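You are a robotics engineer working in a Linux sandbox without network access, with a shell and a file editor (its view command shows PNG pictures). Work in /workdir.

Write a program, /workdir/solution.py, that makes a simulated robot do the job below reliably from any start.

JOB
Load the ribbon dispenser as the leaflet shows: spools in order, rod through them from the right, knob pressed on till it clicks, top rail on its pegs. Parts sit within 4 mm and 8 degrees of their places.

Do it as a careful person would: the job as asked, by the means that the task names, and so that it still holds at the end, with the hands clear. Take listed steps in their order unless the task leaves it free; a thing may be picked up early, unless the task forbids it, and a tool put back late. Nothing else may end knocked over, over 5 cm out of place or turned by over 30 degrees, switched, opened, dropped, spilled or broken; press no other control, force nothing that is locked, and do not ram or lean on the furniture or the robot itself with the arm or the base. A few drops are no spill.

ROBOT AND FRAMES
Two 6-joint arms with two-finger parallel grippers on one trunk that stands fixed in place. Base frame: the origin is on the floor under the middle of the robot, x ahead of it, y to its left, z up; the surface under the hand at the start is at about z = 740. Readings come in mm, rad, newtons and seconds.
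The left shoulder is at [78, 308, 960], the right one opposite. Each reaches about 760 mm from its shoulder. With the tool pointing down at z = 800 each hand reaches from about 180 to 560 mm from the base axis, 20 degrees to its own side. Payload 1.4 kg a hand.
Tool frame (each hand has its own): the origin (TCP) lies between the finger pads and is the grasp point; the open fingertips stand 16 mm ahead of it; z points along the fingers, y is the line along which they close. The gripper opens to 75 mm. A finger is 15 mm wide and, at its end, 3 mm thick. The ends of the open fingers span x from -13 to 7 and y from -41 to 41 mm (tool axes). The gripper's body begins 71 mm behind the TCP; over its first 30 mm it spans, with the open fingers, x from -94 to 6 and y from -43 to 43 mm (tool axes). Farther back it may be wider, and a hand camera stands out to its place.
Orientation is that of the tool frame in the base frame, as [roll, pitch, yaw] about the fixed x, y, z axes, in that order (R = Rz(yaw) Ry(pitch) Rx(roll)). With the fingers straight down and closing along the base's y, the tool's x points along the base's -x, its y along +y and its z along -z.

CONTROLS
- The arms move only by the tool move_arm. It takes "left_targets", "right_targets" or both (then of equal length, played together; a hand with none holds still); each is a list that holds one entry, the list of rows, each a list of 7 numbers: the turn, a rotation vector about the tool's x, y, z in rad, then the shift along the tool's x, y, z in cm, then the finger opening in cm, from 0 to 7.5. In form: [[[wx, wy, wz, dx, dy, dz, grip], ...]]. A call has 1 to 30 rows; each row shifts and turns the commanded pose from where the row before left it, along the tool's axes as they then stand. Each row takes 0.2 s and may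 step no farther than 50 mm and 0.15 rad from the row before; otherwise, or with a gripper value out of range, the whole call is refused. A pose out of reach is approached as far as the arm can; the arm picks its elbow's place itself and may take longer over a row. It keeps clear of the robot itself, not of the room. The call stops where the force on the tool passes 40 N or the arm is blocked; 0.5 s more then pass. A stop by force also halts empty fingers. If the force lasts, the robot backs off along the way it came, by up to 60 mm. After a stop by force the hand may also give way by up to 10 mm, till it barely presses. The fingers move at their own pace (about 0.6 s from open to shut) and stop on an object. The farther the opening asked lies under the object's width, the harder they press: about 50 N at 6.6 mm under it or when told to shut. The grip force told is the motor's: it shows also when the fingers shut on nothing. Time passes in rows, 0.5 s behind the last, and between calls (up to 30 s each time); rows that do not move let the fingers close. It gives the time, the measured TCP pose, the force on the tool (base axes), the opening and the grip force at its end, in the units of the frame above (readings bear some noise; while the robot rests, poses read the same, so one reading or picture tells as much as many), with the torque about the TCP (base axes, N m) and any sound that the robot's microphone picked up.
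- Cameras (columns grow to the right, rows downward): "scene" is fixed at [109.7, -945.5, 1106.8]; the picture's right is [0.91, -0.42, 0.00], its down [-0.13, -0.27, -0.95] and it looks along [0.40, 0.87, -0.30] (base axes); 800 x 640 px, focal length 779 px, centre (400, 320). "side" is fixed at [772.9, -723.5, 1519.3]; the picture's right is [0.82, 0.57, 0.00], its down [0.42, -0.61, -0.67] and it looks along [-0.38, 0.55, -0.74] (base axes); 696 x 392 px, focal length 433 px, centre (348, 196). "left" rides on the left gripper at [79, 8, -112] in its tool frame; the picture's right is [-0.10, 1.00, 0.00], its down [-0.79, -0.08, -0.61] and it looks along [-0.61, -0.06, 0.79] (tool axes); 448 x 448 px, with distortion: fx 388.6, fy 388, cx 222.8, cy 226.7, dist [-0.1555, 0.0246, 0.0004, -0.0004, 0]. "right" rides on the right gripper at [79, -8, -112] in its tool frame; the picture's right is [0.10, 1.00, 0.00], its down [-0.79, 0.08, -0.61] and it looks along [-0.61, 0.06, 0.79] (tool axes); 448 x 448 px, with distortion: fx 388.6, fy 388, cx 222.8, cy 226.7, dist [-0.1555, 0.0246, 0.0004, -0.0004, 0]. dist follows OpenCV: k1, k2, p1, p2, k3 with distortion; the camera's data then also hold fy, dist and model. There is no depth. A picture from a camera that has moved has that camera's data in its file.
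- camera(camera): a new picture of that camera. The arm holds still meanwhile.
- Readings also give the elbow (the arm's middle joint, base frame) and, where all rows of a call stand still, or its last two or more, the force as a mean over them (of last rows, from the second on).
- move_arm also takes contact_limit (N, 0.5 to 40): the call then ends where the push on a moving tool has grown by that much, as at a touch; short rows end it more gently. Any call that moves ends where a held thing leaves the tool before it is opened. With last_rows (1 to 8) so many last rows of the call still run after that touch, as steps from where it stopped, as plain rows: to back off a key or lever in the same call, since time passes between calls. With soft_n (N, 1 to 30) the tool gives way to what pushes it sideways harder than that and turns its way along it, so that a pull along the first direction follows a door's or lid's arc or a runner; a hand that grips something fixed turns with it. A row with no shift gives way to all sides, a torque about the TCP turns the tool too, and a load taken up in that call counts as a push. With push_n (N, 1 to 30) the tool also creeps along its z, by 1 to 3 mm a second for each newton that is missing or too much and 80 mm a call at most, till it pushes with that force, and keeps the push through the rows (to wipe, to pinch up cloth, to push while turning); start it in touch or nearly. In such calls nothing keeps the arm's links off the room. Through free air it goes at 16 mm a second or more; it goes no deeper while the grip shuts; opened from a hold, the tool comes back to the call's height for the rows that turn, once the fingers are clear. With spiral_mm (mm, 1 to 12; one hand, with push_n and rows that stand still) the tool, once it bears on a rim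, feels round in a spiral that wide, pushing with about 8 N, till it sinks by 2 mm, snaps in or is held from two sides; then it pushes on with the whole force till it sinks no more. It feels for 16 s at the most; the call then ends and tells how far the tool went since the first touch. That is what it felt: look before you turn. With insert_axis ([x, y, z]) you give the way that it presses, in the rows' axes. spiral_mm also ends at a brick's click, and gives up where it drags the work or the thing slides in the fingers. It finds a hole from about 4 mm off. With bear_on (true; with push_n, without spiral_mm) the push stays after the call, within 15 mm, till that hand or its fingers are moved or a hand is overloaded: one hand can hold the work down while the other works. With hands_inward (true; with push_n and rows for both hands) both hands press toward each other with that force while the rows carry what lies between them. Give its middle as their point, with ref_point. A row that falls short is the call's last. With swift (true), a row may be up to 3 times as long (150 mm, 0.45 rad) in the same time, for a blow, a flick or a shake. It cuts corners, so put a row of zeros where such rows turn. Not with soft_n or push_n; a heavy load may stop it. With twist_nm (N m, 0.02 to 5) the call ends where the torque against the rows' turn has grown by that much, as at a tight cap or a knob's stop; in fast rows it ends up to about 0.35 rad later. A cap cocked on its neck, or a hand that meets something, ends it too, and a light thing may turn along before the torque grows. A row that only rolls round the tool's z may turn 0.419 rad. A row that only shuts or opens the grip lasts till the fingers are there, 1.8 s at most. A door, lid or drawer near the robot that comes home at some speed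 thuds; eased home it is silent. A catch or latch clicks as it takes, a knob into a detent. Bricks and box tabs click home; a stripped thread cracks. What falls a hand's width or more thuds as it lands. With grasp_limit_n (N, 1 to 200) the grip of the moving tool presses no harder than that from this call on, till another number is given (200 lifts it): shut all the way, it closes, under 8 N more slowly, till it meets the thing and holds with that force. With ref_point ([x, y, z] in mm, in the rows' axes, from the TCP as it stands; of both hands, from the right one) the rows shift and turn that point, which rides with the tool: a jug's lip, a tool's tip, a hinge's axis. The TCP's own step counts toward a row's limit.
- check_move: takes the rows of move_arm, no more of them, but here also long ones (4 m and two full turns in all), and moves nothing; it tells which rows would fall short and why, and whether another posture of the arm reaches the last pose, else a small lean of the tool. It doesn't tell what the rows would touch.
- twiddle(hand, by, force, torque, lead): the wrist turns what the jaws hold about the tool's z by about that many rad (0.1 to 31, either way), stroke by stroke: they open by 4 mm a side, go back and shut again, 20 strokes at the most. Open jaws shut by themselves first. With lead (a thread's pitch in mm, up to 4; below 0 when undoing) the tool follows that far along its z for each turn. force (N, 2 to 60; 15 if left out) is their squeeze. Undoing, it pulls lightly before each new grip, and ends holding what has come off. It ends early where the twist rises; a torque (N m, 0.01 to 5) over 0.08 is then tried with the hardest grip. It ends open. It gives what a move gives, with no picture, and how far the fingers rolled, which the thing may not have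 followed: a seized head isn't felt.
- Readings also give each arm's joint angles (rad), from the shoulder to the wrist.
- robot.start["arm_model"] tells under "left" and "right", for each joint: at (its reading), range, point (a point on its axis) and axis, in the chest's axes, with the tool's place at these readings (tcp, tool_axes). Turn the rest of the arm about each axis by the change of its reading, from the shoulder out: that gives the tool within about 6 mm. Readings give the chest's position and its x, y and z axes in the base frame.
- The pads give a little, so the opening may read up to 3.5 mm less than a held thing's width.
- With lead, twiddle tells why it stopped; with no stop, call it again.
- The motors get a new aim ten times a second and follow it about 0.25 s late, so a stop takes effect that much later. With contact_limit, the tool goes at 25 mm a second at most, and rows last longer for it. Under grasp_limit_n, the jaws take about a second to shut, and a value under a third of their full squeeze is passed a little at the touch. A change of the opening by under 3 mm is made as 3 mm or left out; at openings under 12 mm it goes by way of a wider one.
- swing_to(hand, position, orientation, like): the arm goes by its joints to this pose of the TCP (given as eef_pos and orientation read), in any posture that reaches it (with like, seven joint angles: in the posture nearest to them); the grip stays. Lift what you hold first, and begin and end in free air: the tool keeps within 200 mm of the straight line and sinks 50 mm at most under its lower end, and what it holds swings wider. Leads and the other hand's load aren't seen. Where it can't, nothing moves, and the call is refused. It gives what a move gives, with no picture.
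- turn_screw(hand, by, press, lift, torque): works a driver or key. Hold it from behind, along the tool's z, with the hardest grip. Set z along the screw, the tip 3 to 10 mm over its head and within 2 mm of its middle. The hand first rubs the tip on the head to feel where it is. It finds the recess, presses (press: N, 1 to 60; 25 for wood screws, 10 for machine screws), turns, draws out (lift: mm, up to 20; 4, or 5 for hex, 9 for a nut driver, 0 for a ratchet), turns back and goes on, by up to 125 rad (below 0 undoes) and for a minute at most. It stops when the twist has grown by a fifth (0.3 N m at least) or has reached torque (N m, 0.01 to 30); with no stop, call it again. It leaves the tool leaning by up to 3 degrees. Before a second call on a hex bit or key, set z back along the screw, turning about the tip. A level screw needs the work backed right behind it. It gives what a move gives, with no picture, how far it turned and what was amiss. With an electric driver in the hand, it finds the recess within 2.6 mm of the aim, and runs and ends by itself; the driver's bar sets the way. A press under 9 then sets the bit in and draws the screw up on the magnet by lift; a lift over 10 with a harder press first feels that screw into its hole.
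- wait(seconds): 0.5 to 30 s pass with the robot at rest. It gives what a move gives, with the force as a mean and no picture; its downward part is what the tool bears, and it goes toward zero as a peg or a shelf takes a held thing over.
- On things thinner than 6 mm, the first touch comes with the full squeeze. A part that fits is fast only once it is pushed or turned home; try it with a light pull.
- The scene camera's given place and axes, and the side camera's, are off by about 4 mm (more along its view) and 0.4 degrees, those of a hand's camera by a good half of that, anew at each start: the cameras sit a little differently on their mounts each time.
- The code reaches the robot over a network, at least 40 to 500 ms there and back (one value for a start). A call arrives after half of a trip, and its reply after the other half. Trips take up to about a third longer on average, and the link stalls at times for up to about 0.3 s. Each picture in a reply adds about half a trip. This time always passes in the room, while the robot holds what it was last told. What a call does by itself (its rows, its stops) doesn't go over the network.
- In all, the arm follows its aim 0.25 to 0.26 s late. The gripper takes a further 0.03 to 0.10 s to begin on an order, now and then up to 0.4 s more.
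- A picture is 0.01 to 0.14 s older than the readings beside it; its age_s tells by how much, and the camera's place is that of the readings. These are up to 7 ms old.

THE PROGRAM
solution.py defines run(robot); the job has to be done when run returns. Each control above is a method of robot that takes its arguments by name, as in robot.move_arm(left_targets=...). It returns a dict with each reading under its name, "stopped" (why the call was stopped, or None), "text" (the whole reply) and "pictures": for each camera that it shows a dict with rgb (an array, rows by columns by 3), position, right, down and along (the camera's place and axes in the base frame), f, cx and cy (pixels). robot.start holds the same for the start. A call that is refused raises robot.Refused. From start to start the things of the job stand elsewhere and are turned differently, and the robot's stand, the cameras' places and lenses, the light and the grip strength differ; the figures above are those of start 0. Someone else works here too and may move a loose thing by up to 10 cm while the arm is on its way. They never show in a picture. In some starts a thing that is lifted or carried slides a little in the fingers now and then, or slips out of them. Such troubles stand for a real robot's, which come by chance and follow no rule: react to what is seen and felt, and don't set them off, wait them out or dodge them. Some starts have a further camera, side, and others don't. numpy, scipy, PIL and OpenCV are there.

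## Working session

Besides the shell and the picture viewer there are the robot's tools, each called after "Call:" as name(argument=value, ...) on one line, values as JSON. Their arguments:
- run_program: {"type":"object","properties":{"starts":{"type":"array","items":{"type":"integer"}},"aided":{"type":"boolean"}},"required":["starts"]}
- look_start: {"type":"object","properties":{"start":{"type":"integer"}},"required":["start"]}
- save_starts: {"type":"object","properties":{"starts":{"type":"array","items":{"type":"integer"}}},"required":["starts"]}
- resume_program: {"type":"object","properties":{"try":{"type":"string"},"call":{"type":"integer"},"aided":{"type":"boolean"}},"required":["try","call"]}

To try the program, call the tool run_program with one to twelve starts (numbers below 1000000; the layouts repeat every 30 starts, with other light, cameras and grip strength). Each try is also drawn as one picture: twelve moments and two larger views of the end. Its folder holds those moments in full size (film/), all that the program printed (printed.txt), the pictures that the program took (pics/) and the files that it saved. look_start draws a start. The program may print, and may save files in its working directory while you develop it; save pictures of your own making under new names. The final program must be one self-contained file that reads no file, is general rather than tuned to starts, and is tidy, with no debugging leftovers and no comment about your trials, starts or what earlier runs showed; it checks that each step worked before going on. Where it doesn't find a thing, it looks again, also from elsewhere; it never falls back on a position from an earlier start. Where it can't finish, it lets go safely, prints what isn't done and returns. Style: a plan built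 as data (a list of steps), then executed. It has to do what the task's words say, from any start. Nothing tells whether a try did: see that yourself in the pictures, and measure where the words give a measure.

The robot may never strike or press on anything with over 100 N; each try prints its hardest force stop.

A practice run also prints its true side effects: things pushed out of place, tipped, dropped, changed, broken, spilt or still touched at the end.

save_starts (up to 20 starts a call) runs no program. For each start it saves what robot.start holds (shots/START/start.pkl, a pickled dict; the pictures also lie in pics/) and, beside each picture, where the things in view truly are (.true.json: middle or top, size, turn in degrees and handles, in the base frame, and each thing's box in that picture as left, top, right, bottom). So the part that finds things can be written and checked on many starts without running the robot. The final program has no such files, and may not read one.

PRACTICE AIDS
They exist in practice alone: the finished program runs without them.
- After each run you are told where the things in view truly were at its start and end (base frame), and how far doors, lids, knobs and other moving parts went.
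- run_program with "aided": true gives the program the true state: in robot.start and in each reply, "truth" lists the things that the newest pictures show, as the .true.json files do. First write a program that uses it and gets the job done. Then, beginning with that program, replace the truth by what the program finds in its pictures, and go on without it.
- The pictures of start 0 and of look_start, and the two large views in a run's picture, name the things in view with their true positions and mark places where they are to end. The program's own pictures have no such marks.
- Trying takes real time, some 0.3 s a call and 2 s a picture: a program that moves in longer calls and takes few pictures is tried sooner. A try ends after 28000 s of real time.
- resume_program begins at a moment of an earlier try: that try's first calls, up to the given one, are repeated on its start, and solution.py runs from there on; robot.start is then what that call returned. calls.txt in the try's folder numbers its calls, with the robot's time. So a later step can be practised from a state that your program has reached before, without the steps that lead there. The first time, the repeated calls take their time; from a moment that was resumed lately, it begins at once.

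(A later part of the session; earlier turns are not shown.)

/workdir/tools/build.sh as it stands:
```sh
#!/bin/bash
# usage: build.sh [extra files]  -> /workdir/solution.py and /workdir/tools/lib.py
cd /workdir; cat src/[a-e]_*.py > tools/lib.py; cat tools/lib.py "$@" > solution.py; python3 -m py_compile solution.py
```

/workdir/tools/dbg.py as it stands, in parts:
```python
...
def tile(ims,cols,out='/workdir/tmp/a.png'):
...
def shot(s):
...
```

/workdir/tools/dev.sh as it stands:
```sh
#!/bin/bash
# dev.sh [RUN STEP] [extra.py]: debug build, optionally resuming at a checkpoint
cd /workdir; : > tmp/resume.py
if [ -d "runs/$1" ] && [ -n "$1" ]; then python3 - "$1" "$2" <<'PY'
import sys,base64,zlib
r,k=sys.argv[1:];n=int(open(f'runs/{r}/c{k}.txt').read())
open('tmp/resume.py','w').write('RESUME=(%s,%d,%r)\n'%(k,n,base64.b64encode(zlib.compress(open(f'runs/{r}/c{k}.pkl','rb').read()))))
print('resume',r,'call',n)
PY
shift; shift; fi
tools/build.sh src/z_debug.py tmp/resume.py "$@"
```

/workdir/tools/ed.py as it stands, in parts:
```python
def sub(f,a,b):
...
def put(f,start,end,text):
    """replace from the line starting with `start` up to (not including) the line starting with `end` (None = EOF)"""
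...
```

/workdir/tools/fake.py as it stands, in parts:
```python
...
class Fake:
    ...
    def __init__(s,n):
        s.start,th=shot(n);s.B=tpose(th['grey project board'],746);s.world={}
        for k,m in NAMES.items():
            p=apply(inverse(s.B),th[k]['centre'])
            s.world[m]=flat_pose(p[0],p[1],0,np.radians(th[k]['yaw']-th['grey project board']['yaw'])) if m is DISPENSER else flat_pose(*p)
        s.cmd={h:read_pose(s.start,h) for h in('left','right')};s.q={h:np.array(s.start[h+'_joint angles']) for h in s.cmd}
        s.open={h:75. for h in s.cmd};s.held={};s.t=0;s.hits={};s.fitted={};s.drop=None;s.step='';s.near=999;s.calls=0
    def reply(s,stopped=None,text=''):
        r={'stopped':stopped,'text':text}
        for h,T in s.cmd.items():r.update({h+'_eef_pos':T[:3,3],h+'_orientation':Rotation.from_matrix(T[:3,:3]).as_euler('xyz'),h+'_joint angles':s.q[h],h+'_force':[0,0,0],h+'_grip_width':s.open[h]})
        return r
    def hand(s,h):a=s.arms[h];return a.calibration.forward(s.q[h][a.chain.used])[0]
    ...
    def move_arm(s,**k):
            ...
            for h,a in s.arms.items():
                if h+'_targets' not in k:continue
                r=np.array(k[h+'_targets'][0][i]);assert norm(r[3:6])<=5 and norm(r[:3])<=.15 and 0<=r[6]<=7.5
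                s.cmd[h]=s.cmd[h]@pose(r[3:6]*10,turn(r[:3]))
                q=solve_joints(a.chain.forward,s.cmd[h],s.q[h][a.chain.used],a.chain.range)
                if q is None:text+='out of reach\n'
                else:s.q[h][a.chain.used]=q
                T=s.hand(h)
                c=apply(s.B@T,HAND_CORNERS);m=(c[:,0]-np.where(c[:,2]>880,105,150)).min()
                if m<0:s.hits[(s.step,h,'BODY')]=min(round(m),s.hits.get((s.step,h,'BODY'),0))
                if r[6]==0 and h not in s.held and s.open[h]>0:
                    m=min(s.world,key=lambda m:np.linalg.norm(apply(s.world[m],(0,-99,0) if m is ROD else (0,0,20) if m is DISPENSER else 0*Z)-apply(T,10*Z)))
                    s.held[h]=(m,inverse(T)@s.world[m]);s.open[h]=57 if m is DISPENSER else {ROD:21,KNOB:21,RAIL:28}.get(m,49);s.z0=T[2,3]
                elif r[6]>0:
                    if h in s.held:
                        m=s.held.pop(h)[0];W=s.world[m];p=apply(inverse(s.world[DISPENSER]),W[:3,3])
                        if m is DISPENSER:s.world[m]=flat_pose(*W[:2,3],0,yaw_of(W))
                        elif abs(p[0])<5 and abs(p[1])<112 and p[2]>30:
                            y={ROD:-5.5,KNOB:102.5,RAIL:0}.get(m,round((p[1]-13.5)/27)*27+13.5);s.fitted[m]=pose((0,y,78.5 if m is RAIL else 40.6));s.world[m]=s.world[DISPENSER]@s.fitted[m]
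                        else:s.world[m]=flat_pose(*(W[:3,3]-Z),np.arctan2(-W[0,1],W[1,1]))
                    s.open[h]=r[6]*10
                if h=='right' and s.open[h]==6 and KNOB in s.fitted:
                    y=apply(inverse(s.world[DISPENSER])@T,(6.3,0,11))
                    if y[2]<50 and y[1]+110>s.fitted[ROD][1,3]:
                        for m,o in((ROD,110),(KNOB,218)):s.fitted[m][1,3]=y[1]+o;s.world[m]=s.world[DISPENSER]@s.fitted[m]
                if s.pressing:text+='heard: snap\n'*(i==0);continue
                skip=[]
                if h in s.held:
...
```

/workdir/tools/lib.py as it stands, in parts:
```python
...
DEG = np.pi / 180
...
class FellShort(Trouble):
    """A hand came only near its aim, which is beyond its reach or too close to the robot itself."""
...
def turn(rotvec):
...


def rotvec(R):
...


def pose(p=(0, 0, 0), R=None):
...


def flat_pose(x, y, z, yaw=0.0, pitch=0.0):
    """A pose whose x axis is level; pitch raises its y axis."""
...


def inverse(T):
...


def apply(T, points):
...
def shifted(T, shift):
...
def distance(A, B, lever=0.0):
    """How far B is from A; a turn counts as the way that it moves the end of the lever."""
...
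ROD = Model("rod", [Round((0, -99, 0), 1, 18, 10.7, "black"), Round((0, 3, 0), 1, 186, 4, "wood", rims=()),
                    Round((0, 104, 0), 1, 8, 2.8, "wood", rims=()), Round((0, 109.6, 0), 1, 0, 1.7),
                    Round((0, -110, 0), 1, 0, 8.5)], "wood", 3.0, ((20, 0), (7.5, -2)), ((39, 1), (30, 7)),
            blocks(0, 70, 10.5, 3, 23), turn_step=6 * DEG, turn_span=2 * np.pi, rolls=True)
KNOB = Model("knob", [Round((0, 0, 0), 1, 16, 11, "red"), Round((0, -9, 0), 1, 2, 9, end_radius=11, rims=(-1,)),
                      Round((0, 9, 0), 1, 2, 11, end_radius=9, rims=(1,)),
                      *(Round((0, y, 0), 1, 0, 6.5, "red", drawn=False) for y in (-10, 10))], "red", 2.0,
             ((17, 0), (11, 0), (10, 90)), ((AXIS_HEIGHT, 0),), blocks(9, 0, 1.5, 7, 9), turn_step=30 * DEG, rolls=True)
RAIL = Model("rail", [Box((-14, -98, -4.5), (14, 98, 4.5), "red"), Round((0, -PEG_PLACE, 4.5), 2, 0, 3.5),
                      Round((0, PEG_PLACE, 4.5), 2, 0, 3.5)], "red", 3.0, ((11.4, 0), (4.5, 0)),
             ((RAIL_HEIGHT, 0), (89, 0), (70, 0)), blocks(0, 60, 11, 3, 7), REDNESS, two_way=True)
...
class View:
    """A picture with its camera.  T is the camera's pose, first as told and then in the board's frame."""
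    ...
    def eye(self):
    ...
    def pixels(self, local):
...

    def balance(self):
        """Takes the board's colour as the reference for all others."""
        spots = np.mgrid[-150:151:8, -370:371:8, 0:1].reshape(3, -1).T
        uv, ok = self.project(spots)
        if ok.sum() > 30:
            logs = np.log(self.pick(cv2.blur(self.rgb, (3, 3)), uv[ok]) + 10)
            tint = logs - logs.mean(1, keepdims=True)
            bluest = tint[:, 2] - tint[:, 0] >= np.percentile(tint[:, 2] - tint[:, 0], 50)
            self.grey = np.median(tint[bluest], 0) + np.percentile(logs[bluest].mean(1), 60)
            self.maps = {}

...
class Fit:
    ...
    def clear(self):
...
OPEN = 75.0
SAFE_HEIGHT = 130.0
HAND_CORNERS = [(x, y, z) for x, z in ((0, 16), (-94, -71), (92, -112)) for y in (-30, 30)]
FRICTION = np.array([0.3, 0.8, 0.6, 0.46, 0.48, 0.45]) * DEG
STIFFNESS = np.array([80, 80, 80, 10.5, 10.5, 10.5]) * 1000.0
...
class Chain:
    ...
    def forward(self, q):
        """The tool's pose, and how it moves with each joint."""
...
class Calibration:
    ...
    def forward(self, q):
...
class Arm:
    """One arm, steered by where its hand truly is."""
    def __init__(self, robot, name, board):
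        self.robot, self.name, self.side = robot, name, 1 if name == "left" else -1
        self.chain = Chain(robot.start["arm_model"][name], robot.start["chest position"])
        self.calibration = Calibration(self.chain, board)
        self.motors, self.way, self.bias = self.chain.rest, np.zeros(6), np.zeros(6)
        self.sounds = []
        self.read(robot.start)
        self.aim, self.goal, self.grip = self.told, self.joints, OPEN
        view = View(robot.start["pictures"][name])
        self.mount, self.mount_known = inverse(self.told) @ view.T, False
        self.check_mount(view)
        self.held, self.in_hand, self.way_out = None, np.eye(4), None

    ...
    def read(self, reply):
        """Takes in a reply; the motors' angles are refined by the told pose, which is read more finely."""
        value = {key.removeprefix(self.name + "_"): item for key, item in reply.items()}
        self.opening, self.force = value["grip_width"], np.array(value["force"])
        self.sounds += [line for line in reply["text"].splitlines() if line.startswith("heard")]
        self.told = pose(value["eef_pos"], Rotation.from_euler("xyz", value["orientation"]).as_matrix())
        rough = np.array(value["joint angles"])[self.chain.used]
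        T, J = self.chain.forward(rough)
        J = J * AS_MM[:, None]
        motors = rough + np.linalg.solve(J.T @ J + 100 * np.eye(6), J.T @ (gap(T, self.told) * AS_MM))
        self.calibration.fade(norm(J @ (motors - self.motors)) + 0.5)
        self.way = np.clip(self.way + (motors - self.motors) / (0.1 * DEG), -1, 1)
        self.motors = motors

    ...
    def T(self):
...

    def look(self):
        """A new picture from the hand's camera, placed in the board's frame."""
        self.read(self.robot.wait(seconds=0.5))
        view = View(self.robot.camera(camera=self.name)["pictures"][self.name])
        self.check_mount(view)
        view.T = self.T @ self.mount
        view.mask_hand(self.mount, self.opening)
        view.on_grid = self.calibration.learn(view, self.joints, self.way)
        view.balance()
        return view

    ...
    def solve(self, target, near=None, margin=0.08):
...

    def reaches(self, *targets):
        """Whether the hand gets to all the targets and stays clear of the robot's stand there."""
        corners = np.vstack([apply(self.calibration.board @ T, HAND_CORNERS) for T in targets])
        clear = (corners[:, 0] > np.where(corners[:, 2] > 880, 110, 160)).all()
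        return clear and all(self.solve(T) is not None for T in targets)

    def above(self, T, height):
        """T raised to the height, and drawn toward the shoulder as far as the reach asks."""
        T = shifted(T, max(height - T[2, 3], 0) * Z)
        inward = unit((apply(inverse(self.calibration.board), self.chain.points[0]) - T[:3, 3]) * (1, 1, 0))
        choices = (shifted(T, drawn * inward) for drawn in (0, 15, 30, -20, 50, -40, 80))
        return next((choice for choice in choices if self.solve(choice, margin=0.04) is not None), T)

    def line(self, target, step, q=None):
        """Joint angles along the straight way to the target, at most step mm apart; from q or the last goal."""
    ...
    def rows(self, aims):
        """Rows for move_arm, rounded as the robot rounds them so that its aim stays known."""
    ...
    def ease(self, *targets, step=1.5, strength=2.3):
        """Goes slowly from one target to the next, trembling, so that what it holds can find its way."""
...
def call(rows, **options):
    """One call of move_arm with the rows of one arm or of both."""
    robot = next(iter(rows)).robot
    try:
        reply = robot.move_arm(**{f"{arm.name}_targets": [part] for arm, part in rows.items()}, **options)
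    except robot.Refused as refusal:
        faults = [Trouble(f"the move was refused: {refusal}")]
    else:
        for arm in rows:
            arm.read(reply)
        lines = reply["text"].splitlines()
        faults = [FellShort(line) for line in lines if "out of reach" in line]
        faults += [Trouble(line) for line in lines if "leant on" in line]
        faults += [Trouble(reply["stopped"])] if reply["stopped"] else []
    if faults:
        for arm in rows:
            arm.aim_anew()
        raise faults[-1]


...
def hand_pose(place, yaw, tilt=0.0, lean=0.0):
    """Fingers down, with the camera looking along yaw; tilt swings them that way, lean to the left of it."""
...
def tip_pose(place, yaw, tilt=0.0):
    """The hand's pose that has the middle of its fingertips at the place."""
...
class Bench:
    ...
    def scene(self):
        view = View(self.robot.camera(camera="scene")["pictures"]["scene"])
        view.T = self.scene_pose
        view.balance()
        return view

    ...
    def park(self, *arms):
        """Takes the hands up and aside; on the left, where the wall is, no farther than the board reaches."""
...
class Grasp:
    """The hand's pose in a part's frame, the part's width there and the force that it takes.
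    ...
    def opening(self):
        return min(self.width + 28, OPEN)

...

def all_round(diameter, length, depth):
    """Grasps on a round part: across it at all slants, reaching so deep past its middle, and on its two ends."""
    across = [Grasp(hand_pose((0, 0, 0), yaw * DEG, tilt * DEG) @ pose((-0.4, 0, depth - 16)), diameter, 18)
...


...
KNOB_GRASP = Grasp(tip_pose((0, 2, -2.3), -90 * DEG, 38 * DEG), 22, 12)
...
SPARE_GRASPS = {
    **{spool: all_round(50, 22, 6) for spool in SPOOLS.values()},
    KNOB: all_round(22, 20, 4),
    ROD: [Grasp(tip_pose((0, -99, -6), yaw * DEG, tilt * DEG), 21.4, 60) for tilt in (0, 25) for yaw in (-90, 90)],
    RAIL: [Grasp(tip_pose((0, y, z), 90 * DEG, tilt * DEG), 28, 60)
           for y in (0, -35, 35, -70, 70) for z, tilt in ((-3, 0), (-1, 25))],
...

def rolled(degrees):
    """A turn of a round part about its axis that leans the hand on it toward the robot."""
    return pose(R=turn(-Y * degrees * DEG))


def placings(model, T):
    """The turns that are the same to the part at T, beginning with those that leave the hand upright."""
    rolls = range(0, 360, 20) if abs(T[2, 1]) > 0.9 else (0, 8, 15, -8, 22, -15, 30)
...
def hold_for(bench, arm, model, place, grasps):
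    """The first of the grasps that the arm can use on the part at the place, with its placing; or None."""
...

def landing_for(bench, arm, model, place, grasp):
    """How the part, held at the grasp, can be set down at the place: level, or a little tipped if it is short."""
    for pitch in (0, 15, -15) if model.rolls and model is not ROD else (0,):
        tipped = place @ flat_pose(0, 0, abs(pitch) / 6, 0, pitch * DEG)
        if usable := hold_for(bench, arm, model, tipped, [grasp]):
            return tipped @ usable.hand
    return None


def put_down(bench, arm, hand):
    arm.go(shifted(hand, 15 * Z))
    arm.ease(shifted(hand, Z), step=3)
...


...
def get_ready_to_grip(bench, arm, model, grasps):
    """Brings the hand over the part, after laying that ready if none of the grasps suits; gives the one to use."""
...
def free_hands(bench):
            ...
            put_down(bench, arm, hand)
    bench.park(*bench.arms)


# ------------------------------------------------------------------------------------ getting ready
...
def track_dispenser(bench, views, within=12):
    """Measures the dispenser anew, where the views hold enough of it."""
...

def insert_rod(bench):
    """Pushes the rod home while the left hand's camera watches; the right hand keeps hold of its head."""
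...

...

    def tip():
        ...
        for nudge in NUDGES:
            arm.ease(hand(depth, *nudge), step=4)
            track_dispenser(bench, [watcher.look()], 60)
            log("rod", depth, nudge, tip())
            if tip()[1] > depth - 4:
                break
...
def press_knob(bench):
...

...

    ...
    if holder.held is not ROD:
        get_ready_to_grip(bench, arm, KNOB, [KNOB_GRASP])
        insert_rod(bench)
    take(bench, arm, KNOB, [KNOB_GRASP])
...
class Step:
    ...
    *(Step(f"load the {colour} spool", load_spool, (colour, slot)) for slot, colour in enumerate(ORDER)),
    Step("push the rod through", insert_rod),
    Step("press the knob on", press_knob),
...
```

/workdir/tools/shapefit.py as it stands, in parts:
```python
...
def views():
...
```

```bash
cd /workdir; tools/dev.sh; head -2 runs/029_start83/map.txt | cut -c1-500; python3 - <<'EOF'
import re
L=open('/workdir/runs/029_start83/map.txt').read().splitlines()
for i in range(0,len(L),15):
    print(L[i].split()[:3],end=' ')
    for j in range(5):
        print('y%s:'%L[i+3*j].split()[3],*[(re.findall(r'short by ([\d.]+)',l) or ['0'])[-1].split('.')[0]+('' if 'body' in l or 'short' not in l else '?') for l in L[i+3*j:i+3*j+3]],end='  ')
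    print()
EOF
```

```text
-90 38 170 60 775 left hand would fall short: row 3 (row 3: the arm would meet the robot's body; short by 60.0 mm and 0.0 rad; no clear posture reaches the last pose from here)
-90 38 170 60 840 left hand would fall short: row 3 (row 3: the arm would meet the robot's body; short by 48.0 mm and 0.0 rad; no clear posture reaches the last pose from here)
['-90', '38', '170'] y60: 60 48 0  y160: 60 48 0  y240: 60 48 23  y320: 101? 101? 101?  y400: 18? 18? 18?  
['-90', '0', '170'] y60: 42? 42? 42?  y160: 61 44 0  y240: 61 44 0  y320: 61 44 24  y400: 61 44 22  
['0', '0', '200'] y60: 0 70? 69?  y160: 0 0 0  y240: 0 12 0  y320: 0 24 11  y400: 0 0 0  
['0', '30', '200'] y60: 106? 40? 0  y160: 114 0 0  y240: 114 44 66  y320: 114 52 76  y400: 113 0 0  
['90', '0', '170'] y60: 8? 8? 8?  y160: 66? 62? 62?  y240: 61 44 24  y320: 61 44 21  y400: 61 44 0  
```

```bash
cd /workdir; cat > tmp/exp9.py <<'EOF'

import re
def run(robot):
    arms={n:Arm(robot,n,np.eye(4)) for n in('left','right')}
    def ask(n,T,g):
        arm=arms[n]
        steps=[arm.told,shifted(T,np.r_[300-T[0,3],0,900-T[2,3]]),shifted(T,(300-T[0,3])*X),T];rows=[]
        for a,b in zip(steps,steps[1:]):
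            s=inverse(a)@b;rows.append([*rotvec(s[:3,:3]).tolist(),*(s[:3,3]/10).tolist(),g/10])
        t=robot.check_move(**{n+'_targets':[rows]})['text']
        return str(round(T[0,3]+float((re.findall(r'short by ([\d.]+)',t) or ['0'])[-1])))+('' if 'body' in t else '?')
    for n,y,yaw,tilt in(('right',-291,90,0),('left',160,-90,38)):
        for g,lean in((75,0),(30,0),(75,10),(75,20)):
            print(n,g,lean,*[ask(n,pose((120,y,z),turn(Y*lean*DEG)@hand_pose((0,0,0),yaw*DEG,tilt*DEG)[:3,:3]),g) for z in(765,780,795,810,825,840,855,870,885,900)])
    for tilt in(0,15,30):
        print('yaw0',tilt,*[ask('left',hand_pose((120,160,z),0,tilt*DEG),75) for z in(765,780,795,810,825,840,855,870,885,900)])
EOF
tools/build.sh tmp/exp9.py
```

```text
(no output)
```

Call:
run_program(starts=[83])

```text
start 83: the program ran to its end; ended at 32 s after 110 calls; force stops 0; side effects: none; picture: runs/030_start83/film.png
truly, at the start (base frame, mm): ribbon dispenser middle [350.0, -146.0, 789.0], turned -85.0 degrees; red satin spool middle [404.0, 231.0, 774.0], turned 82.0 degrees; black satin spool middle [315.0, 174.0, 774.0], turned 73.0 degrees; pink satin spool middle [405.0, 119.0, 774.0], turned 66.0 degrees; green satin spool middle [403.0, 287.0, 774.0], turned 90.0 degrees; white satin spool middle [314.0, 230.0, 774.0], turned 81.0 degrees; blue satin spool middle [405.0, 175.0, 774.0], turned 74.0 degrees; spool rod middle [425.0, -288.0, 766.0], turned -179.0 degrees; red top rail middle [215.0, -291.0, 757.0], turned -89.0 degrees; red end knob middle [215.0, 149.0, 763.0], turned -90.0 degrees; grey project board middle [312.0, -49.0, 753.0], turned -89.0 degrees; yellow satin spool middle [313.0, 286.0, 774.0], turned 89.0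 degrees; ribbon dispenser leaflet middle [616.0, -27.0, 873.0], turned -92.0 degrees
truly, at the end (base frame, mm): ribbon dispenser middle [350.0, -146.0, 789.0], turned -85.0 degrees; red satin spool middle [404.0, 231.0, 774.0], turned 82.0 degrees; black satin spool middle [315.0, 174.0, 774.0], turned 73.0 degrees; pink satin spool middle [405.0, 119.0, 774.0], turned 66.0 degrees; green satin spool middle [403.0, 287.0, 774.0], turned 90.0 degrees; white satin spool middle [314.0, 230.0, 774.0], turned 81.0 degrees; blue satin spool middle [405.0, 175.0, 774.0], turned 74.0 degrees; spool rod middle [425.0, -288.0, 766.0], turned -179.0 degrees; red top rail middle [215.0, -291.0, 757.0], turned -89.0 degrees; red end knob middle [215.0, 149.0, 763.0], turned -90.0 degrees; grey project board middle [312.0, -49.0, 753.0], turned -89.0 degrees; yellow satin spool middle [313.0, 286.0, 774.0], turned 89.0 degrees; ribbon dispenser leaflet middle [616.0, -27.0, 873.0], turned -92.0 degrees
right 75 0 229 231 231 223 217 214 207 204 190 190
right 30 0 229 231 231 223 217 214 207 204 190 190
right 75 10 219 219 219 215 212 209 207 177 180 178
right 75 20 208 210 211 211 211 211 209 167 169 169
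left 75 0 230 230 230 229 225 216 211 208 124 127
left 30 0 230 230 230 229 225 216 211 208 124 127
left 75 10 222 222 222 219 215 211 207 133 120? 120?
left 75 20 214 214 214 211 211 211 209 138 135 120?
yaw0 0 171 171 171 172 172 172 171 171 120? 120?
yaw0 15 294 277 188 185 181 177 172 170 120? 120?
yaw0 30 166 151 136 300 192 183 173 165 120? 120?
```

```bash
cd /workdir; cd tools; cat > /tmp/e1.py <<'EOF'
from ed import *
sub('c','''HAND_CORNERS = [(x, y, z) for x, z in ((0, 16), (-94, -71), (92, -112)) for y in (-30, 30)]
''','''HAND_HULL = [(x, side * y, z) for side in (-1, 1) for x, y, z in (
    (7, 42, 16), (7, 52, -35), (7, 59, -55), (7, 66, -75), (-94, 43, -71), (96, 30, -99), (110, 30, -117))]
''')
put('c','    def reaches(','    def above(','''    def reaches(self, *targets):
        """Whether the hand gets to all the targets and stays clear of the robot's stand and shoulders there."""
        for T in targets:
            if (q := self.solve(T)) is None:
                return False
            x, y, z = apply(self.chain.forward(q)[0], HAND_HULL).T
            if (x < self.shyness + np.select([z < 868, np.abs(np.abs(y) - 300) < 75], [173, 120], 60)).any():
                return False
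        return True

''')
sub('c','''        self.sounds = []
        self.read(robot.start)''','''        self.sounds, self.shyness = [], 0.0
        self.read(robot.start)''')
sub('c','''        faults = [FellShort(line) for line in lines if "out of reach" in line]
''','''        faults = [FellShort(line) for line in lines if "out of reach" in line]
        for arm in rows:
            arm.shyness += 5 * any(line.startswith(arm.name) and "robot's body" in line for line in lines)
''')
sub('d','''        return min(self.width + 28, OPEN)''','''        return min(self.width + 28 + 2 * abs(inverse(self.T)[1, 3]), OPEN)''')
sub('d','''def all_round(''','''def rolled(degrees):
    """A turn of a round part about its axis that leans the hand on it toward the robot."""
    return pose(R=turn(-Y * degrees * DEG))


def all_round(''')
sub('d','''}


def rolled(degrees):
    """A turn of a round part about its axis that leans the hand on it toward the robot."""
    return pose(R=turn(-Y * degrees * DEG))
''','''}
# A rail that lies close to the robot's stand is swept toward a hand that leans away from there.
SPARE_GRASPS[RAIL] += [Grasp(pose(k * aside * X) @ rolled(-k * lean) @ tip_pose((0, 0, z), 90 * DEG), 28, 60)
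                       for aside, lean, z in ((10, 10, -2), (17, 10, -2), (18, 15, 1)) for k in (1, -1)]
''')
put('d','def landing_for','def put_down','''def landing_for(bench, arm, model, place, grasp):
    """How the part, held at the grasp, can be set down at the place: level, a little tipped, or from just above."""
    tips = ((2.5, 15), (2.5, -15)) if model.rolls and model is not ROD else ()
    for rise, pitch in ((0, 0), *tips, (3.5, 0), (7, 0)):
        there = place @ flat_pose(0, 0, rise, 0, pitch * DEG)
        if usable := hold_for(bench, arm, model, there, [grasp]):
            return there @ usable.hand
    return None


''')
sub('d','''def insert_rod(bench):''','''def prepare_knob(bench):
    """Sees to it that the left hand can take the knob while the right one is busy with the rod."""
    if not hold_for(bench, bench.left, KNOB, bench.places[KNOB], [KNOB_GRASP]):
        get_ready_to_grip(bench, bench.left, KNOB, [KNOB_GRASP])


def insert_rod(bench):''')
sub('d','''        get_ready_to_grip(bench, arm, KNOB, [KNOB_GRASP])
        insert_rod(bench)''','''        prepare_knob(bench)
        insert_rod(bench)''')
sub('e','''    Step("push the rod through", insert_rod),''','''    Step("lay the knob ready", prepare_knob),
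    Step("push the rod through", insert_rod),''')
sub('d','''            arm.ease(hand(depth, *nudge), step=4)
            track_dispenser(bench, [watcher.look()], 60)''','''            arm.ease(hand(depth, *nudge), step=4)
            if tip()[1] < depth - 3:
                arm.ease(hand(depth + 9, *nudge), hand(depth, *nudge), step=2)
            track_dispenser(bench, [watcher.look()], 60)''')
sub('d','''    bench.park(*bench.arms)
    views.append(bench.scene())
    track_dispenser(bench, views, 200)''','''    bench.park(*bench.arms)
    track_dispenser(bench, views, 200)''')
sub('d','''        view.T = self.scene_pose
        view.balance()''','''        view.T = self.scene_pose
        view.mask_balls(np.vstack([arm.links() for arm in self.arms]), 55)
        view.balance()''')
sub('b','''    def balance(self):''','''    def mask_balls(self, centres, radius):
        """Marks the pixels that balls round the centres cover."""
        covered, local = np.zeros(self.clear.shape, np.uint8), apply(inverse(self.T), centres)
        for (u, v), depth in zip(self.pixels(local), local[:, 2]):
            if depth > radius:
                cv2.circle(covered, (int(u), int(v)), int(self.focal[0] * radius / depth), 1, -1)
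        self.clear = covered == 0

    def balance(self):''')
sub('c','''    def look(self):''','''    def links(self):
        """Points along the arm from the elbow to the gripper's body, in the board's frame."""
        joints = [apply(inverse(self.calibration.board), self.elbow),
                  *apply(self.T, [(-45, 0, -290), (-110, 0, -250), (-45, 0, -220), (-45, 0, -115)])]
        return np.vstack([np.linspace(a, b, 8) for a, b in zip(joints, joints[1:])])

    def look(self):''')
sub('c','''self.opening, self.force = value["grip_width"], np.array(value["force"])''','''self.opening, self.force, self.elbow = value["grip_width"], np.array(value["force"]), value["elbow"]''')
EOF
PYTHONPATH=. python3 /tmp/e1.py; python3 - <<'EOF'
s=open('/workdir/tools/fake.py').read()
s=s.replace("c=apply(s.B@T,HAND_CORNERS);m=(c[:,0]-np.where(c[:,2]>880,105,150)).min()","c=apply(s.cmd[h],HAND_HULL);m=(c[:,0]-np.select([c[:,2]<862,abs(abs(c[:,1])-300)<75],[165,112],50)).min()")
s=s.replace("h+'_force':[0,0,0],","h+'_force':[0,0,0],h+'_elbow':[0,0,0],")
s=s.replace("s.held[h]=(m,inverse(T)@s.world[m]);","s.held[h]=(m,inverse(T)@s.world[m]);s.held[h][1][1,3]=0;")
s=s.replace("else:s.world[m]=flat_pose(*(W[:3,3]-Z),np.arctan2(-W[0,1],W[1,1]))","else:s.world[m]=flat_pose(*W[:2,3],m.rests[0][0] if distance(W,s.home[m])<6 else m.rests[1][0],np.arctan2(-W[0,1],W[1,1]))")
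s=s.replace("        s.cmd={h:read_pose","        s.home=dict(s.world);s.cmd={h:read_pose")
open('/workdir/tools/fake.py','w').write(s)
EOF
./build.sh; python3 fake.py 23 2 0; python3 - <<'EOF'
from dbg import *
ims=[]
for n in (0,2,5,14,17,23):
    st,th=shot(n);v=View(st['pictures']['scene'])
    class R:start=st
    arms=[Arm(R,h,np.eye(4)) for h in('left','right')]
    v.mask_balls(np.vstack([a.links() for a in arms]),55)
    im=v.rgb.copy();im[~v.clear]=im[~v.clear]*.7+(0,70,0);ims.append(cv2.resize(im[:,:,::-1].astype('u1'),None,fx=.5,fy=.5))
tile(ims,3)
EOF
```

```text
23 t 513 cpu 12 fitted 9 D [ 35. -30.] 0 near 50 push the rod 
2 t 470 cpu 8 fitted 9 D [ 5. 15.] 0 near 50 push the rod {('find the parts', 'right', 'BODY'): -9}
0 t 499 cpu 11 fitted 9 D [-25.  75.] 0 near 50 push the rod 
```

View /workdir/tmp/a.png

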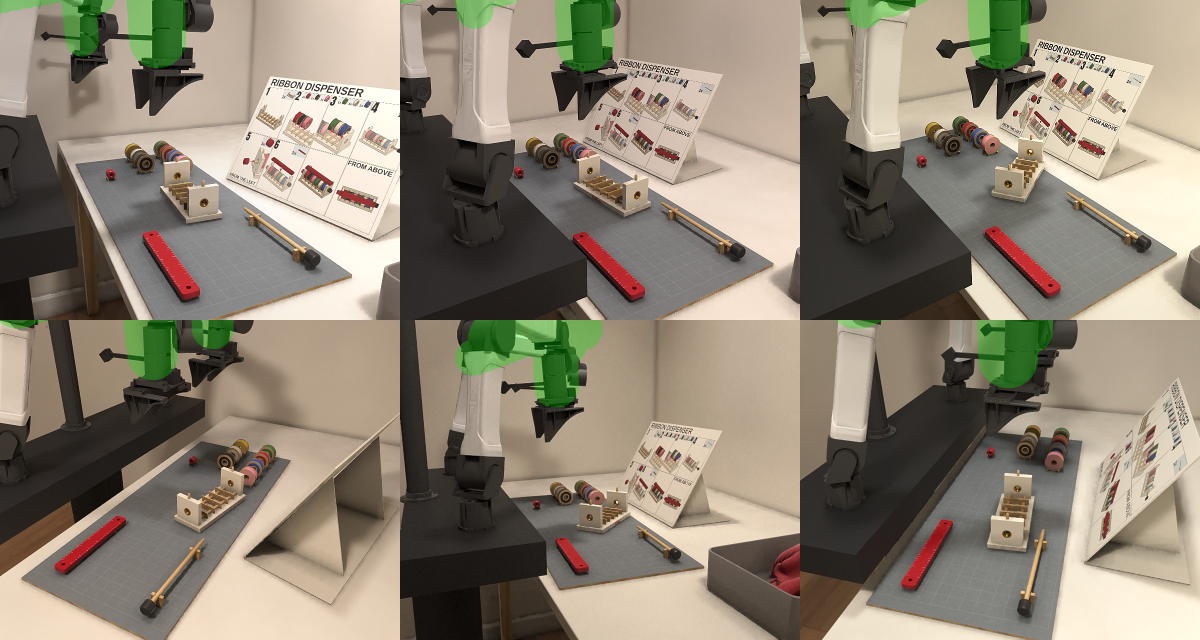

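```bash
cd /workdir/tools; cat > /tmp/e1.py <<'EOF'
from ed import *
put('c','    def links(','    def look(','''    def links(self):
        """Points along the arm from its foot to the gripper's body, in the board's frame."""
        joints = [*apply(inverse(self.calibration.board), [*self.chain.points[:2], self.elbow]),
                  *apply(self.T, [(-45, 0, -290), (-110, 0, -250), (-45, 0, -220), (-45, 0, -90)])]
        return np.vstack([np.linspace(a, b, 8) for a, b in zip(joints, joints[1:])])

''')
EOF
PYTHONPATH=. python3 /tmp/e1.py; ./build.sh; (python3 fake.py $(seq 0 14) > /tmp/f1 2>&1 &  python3 fake.py $(seq 15 29) > /tmp/f2 2>&1; wait); cat /tmp/f1 /tmp/f2 | cut -c1-250 | grep -v "fitted 9.*rod $"; cd ..; tools/dev.sh
```

```text
2 t 470 cpu 8 fitted 9 D [ 5. 15.] 0 near 50 push the rod {('find the parts', 'right', 'BODY'): -9}
```

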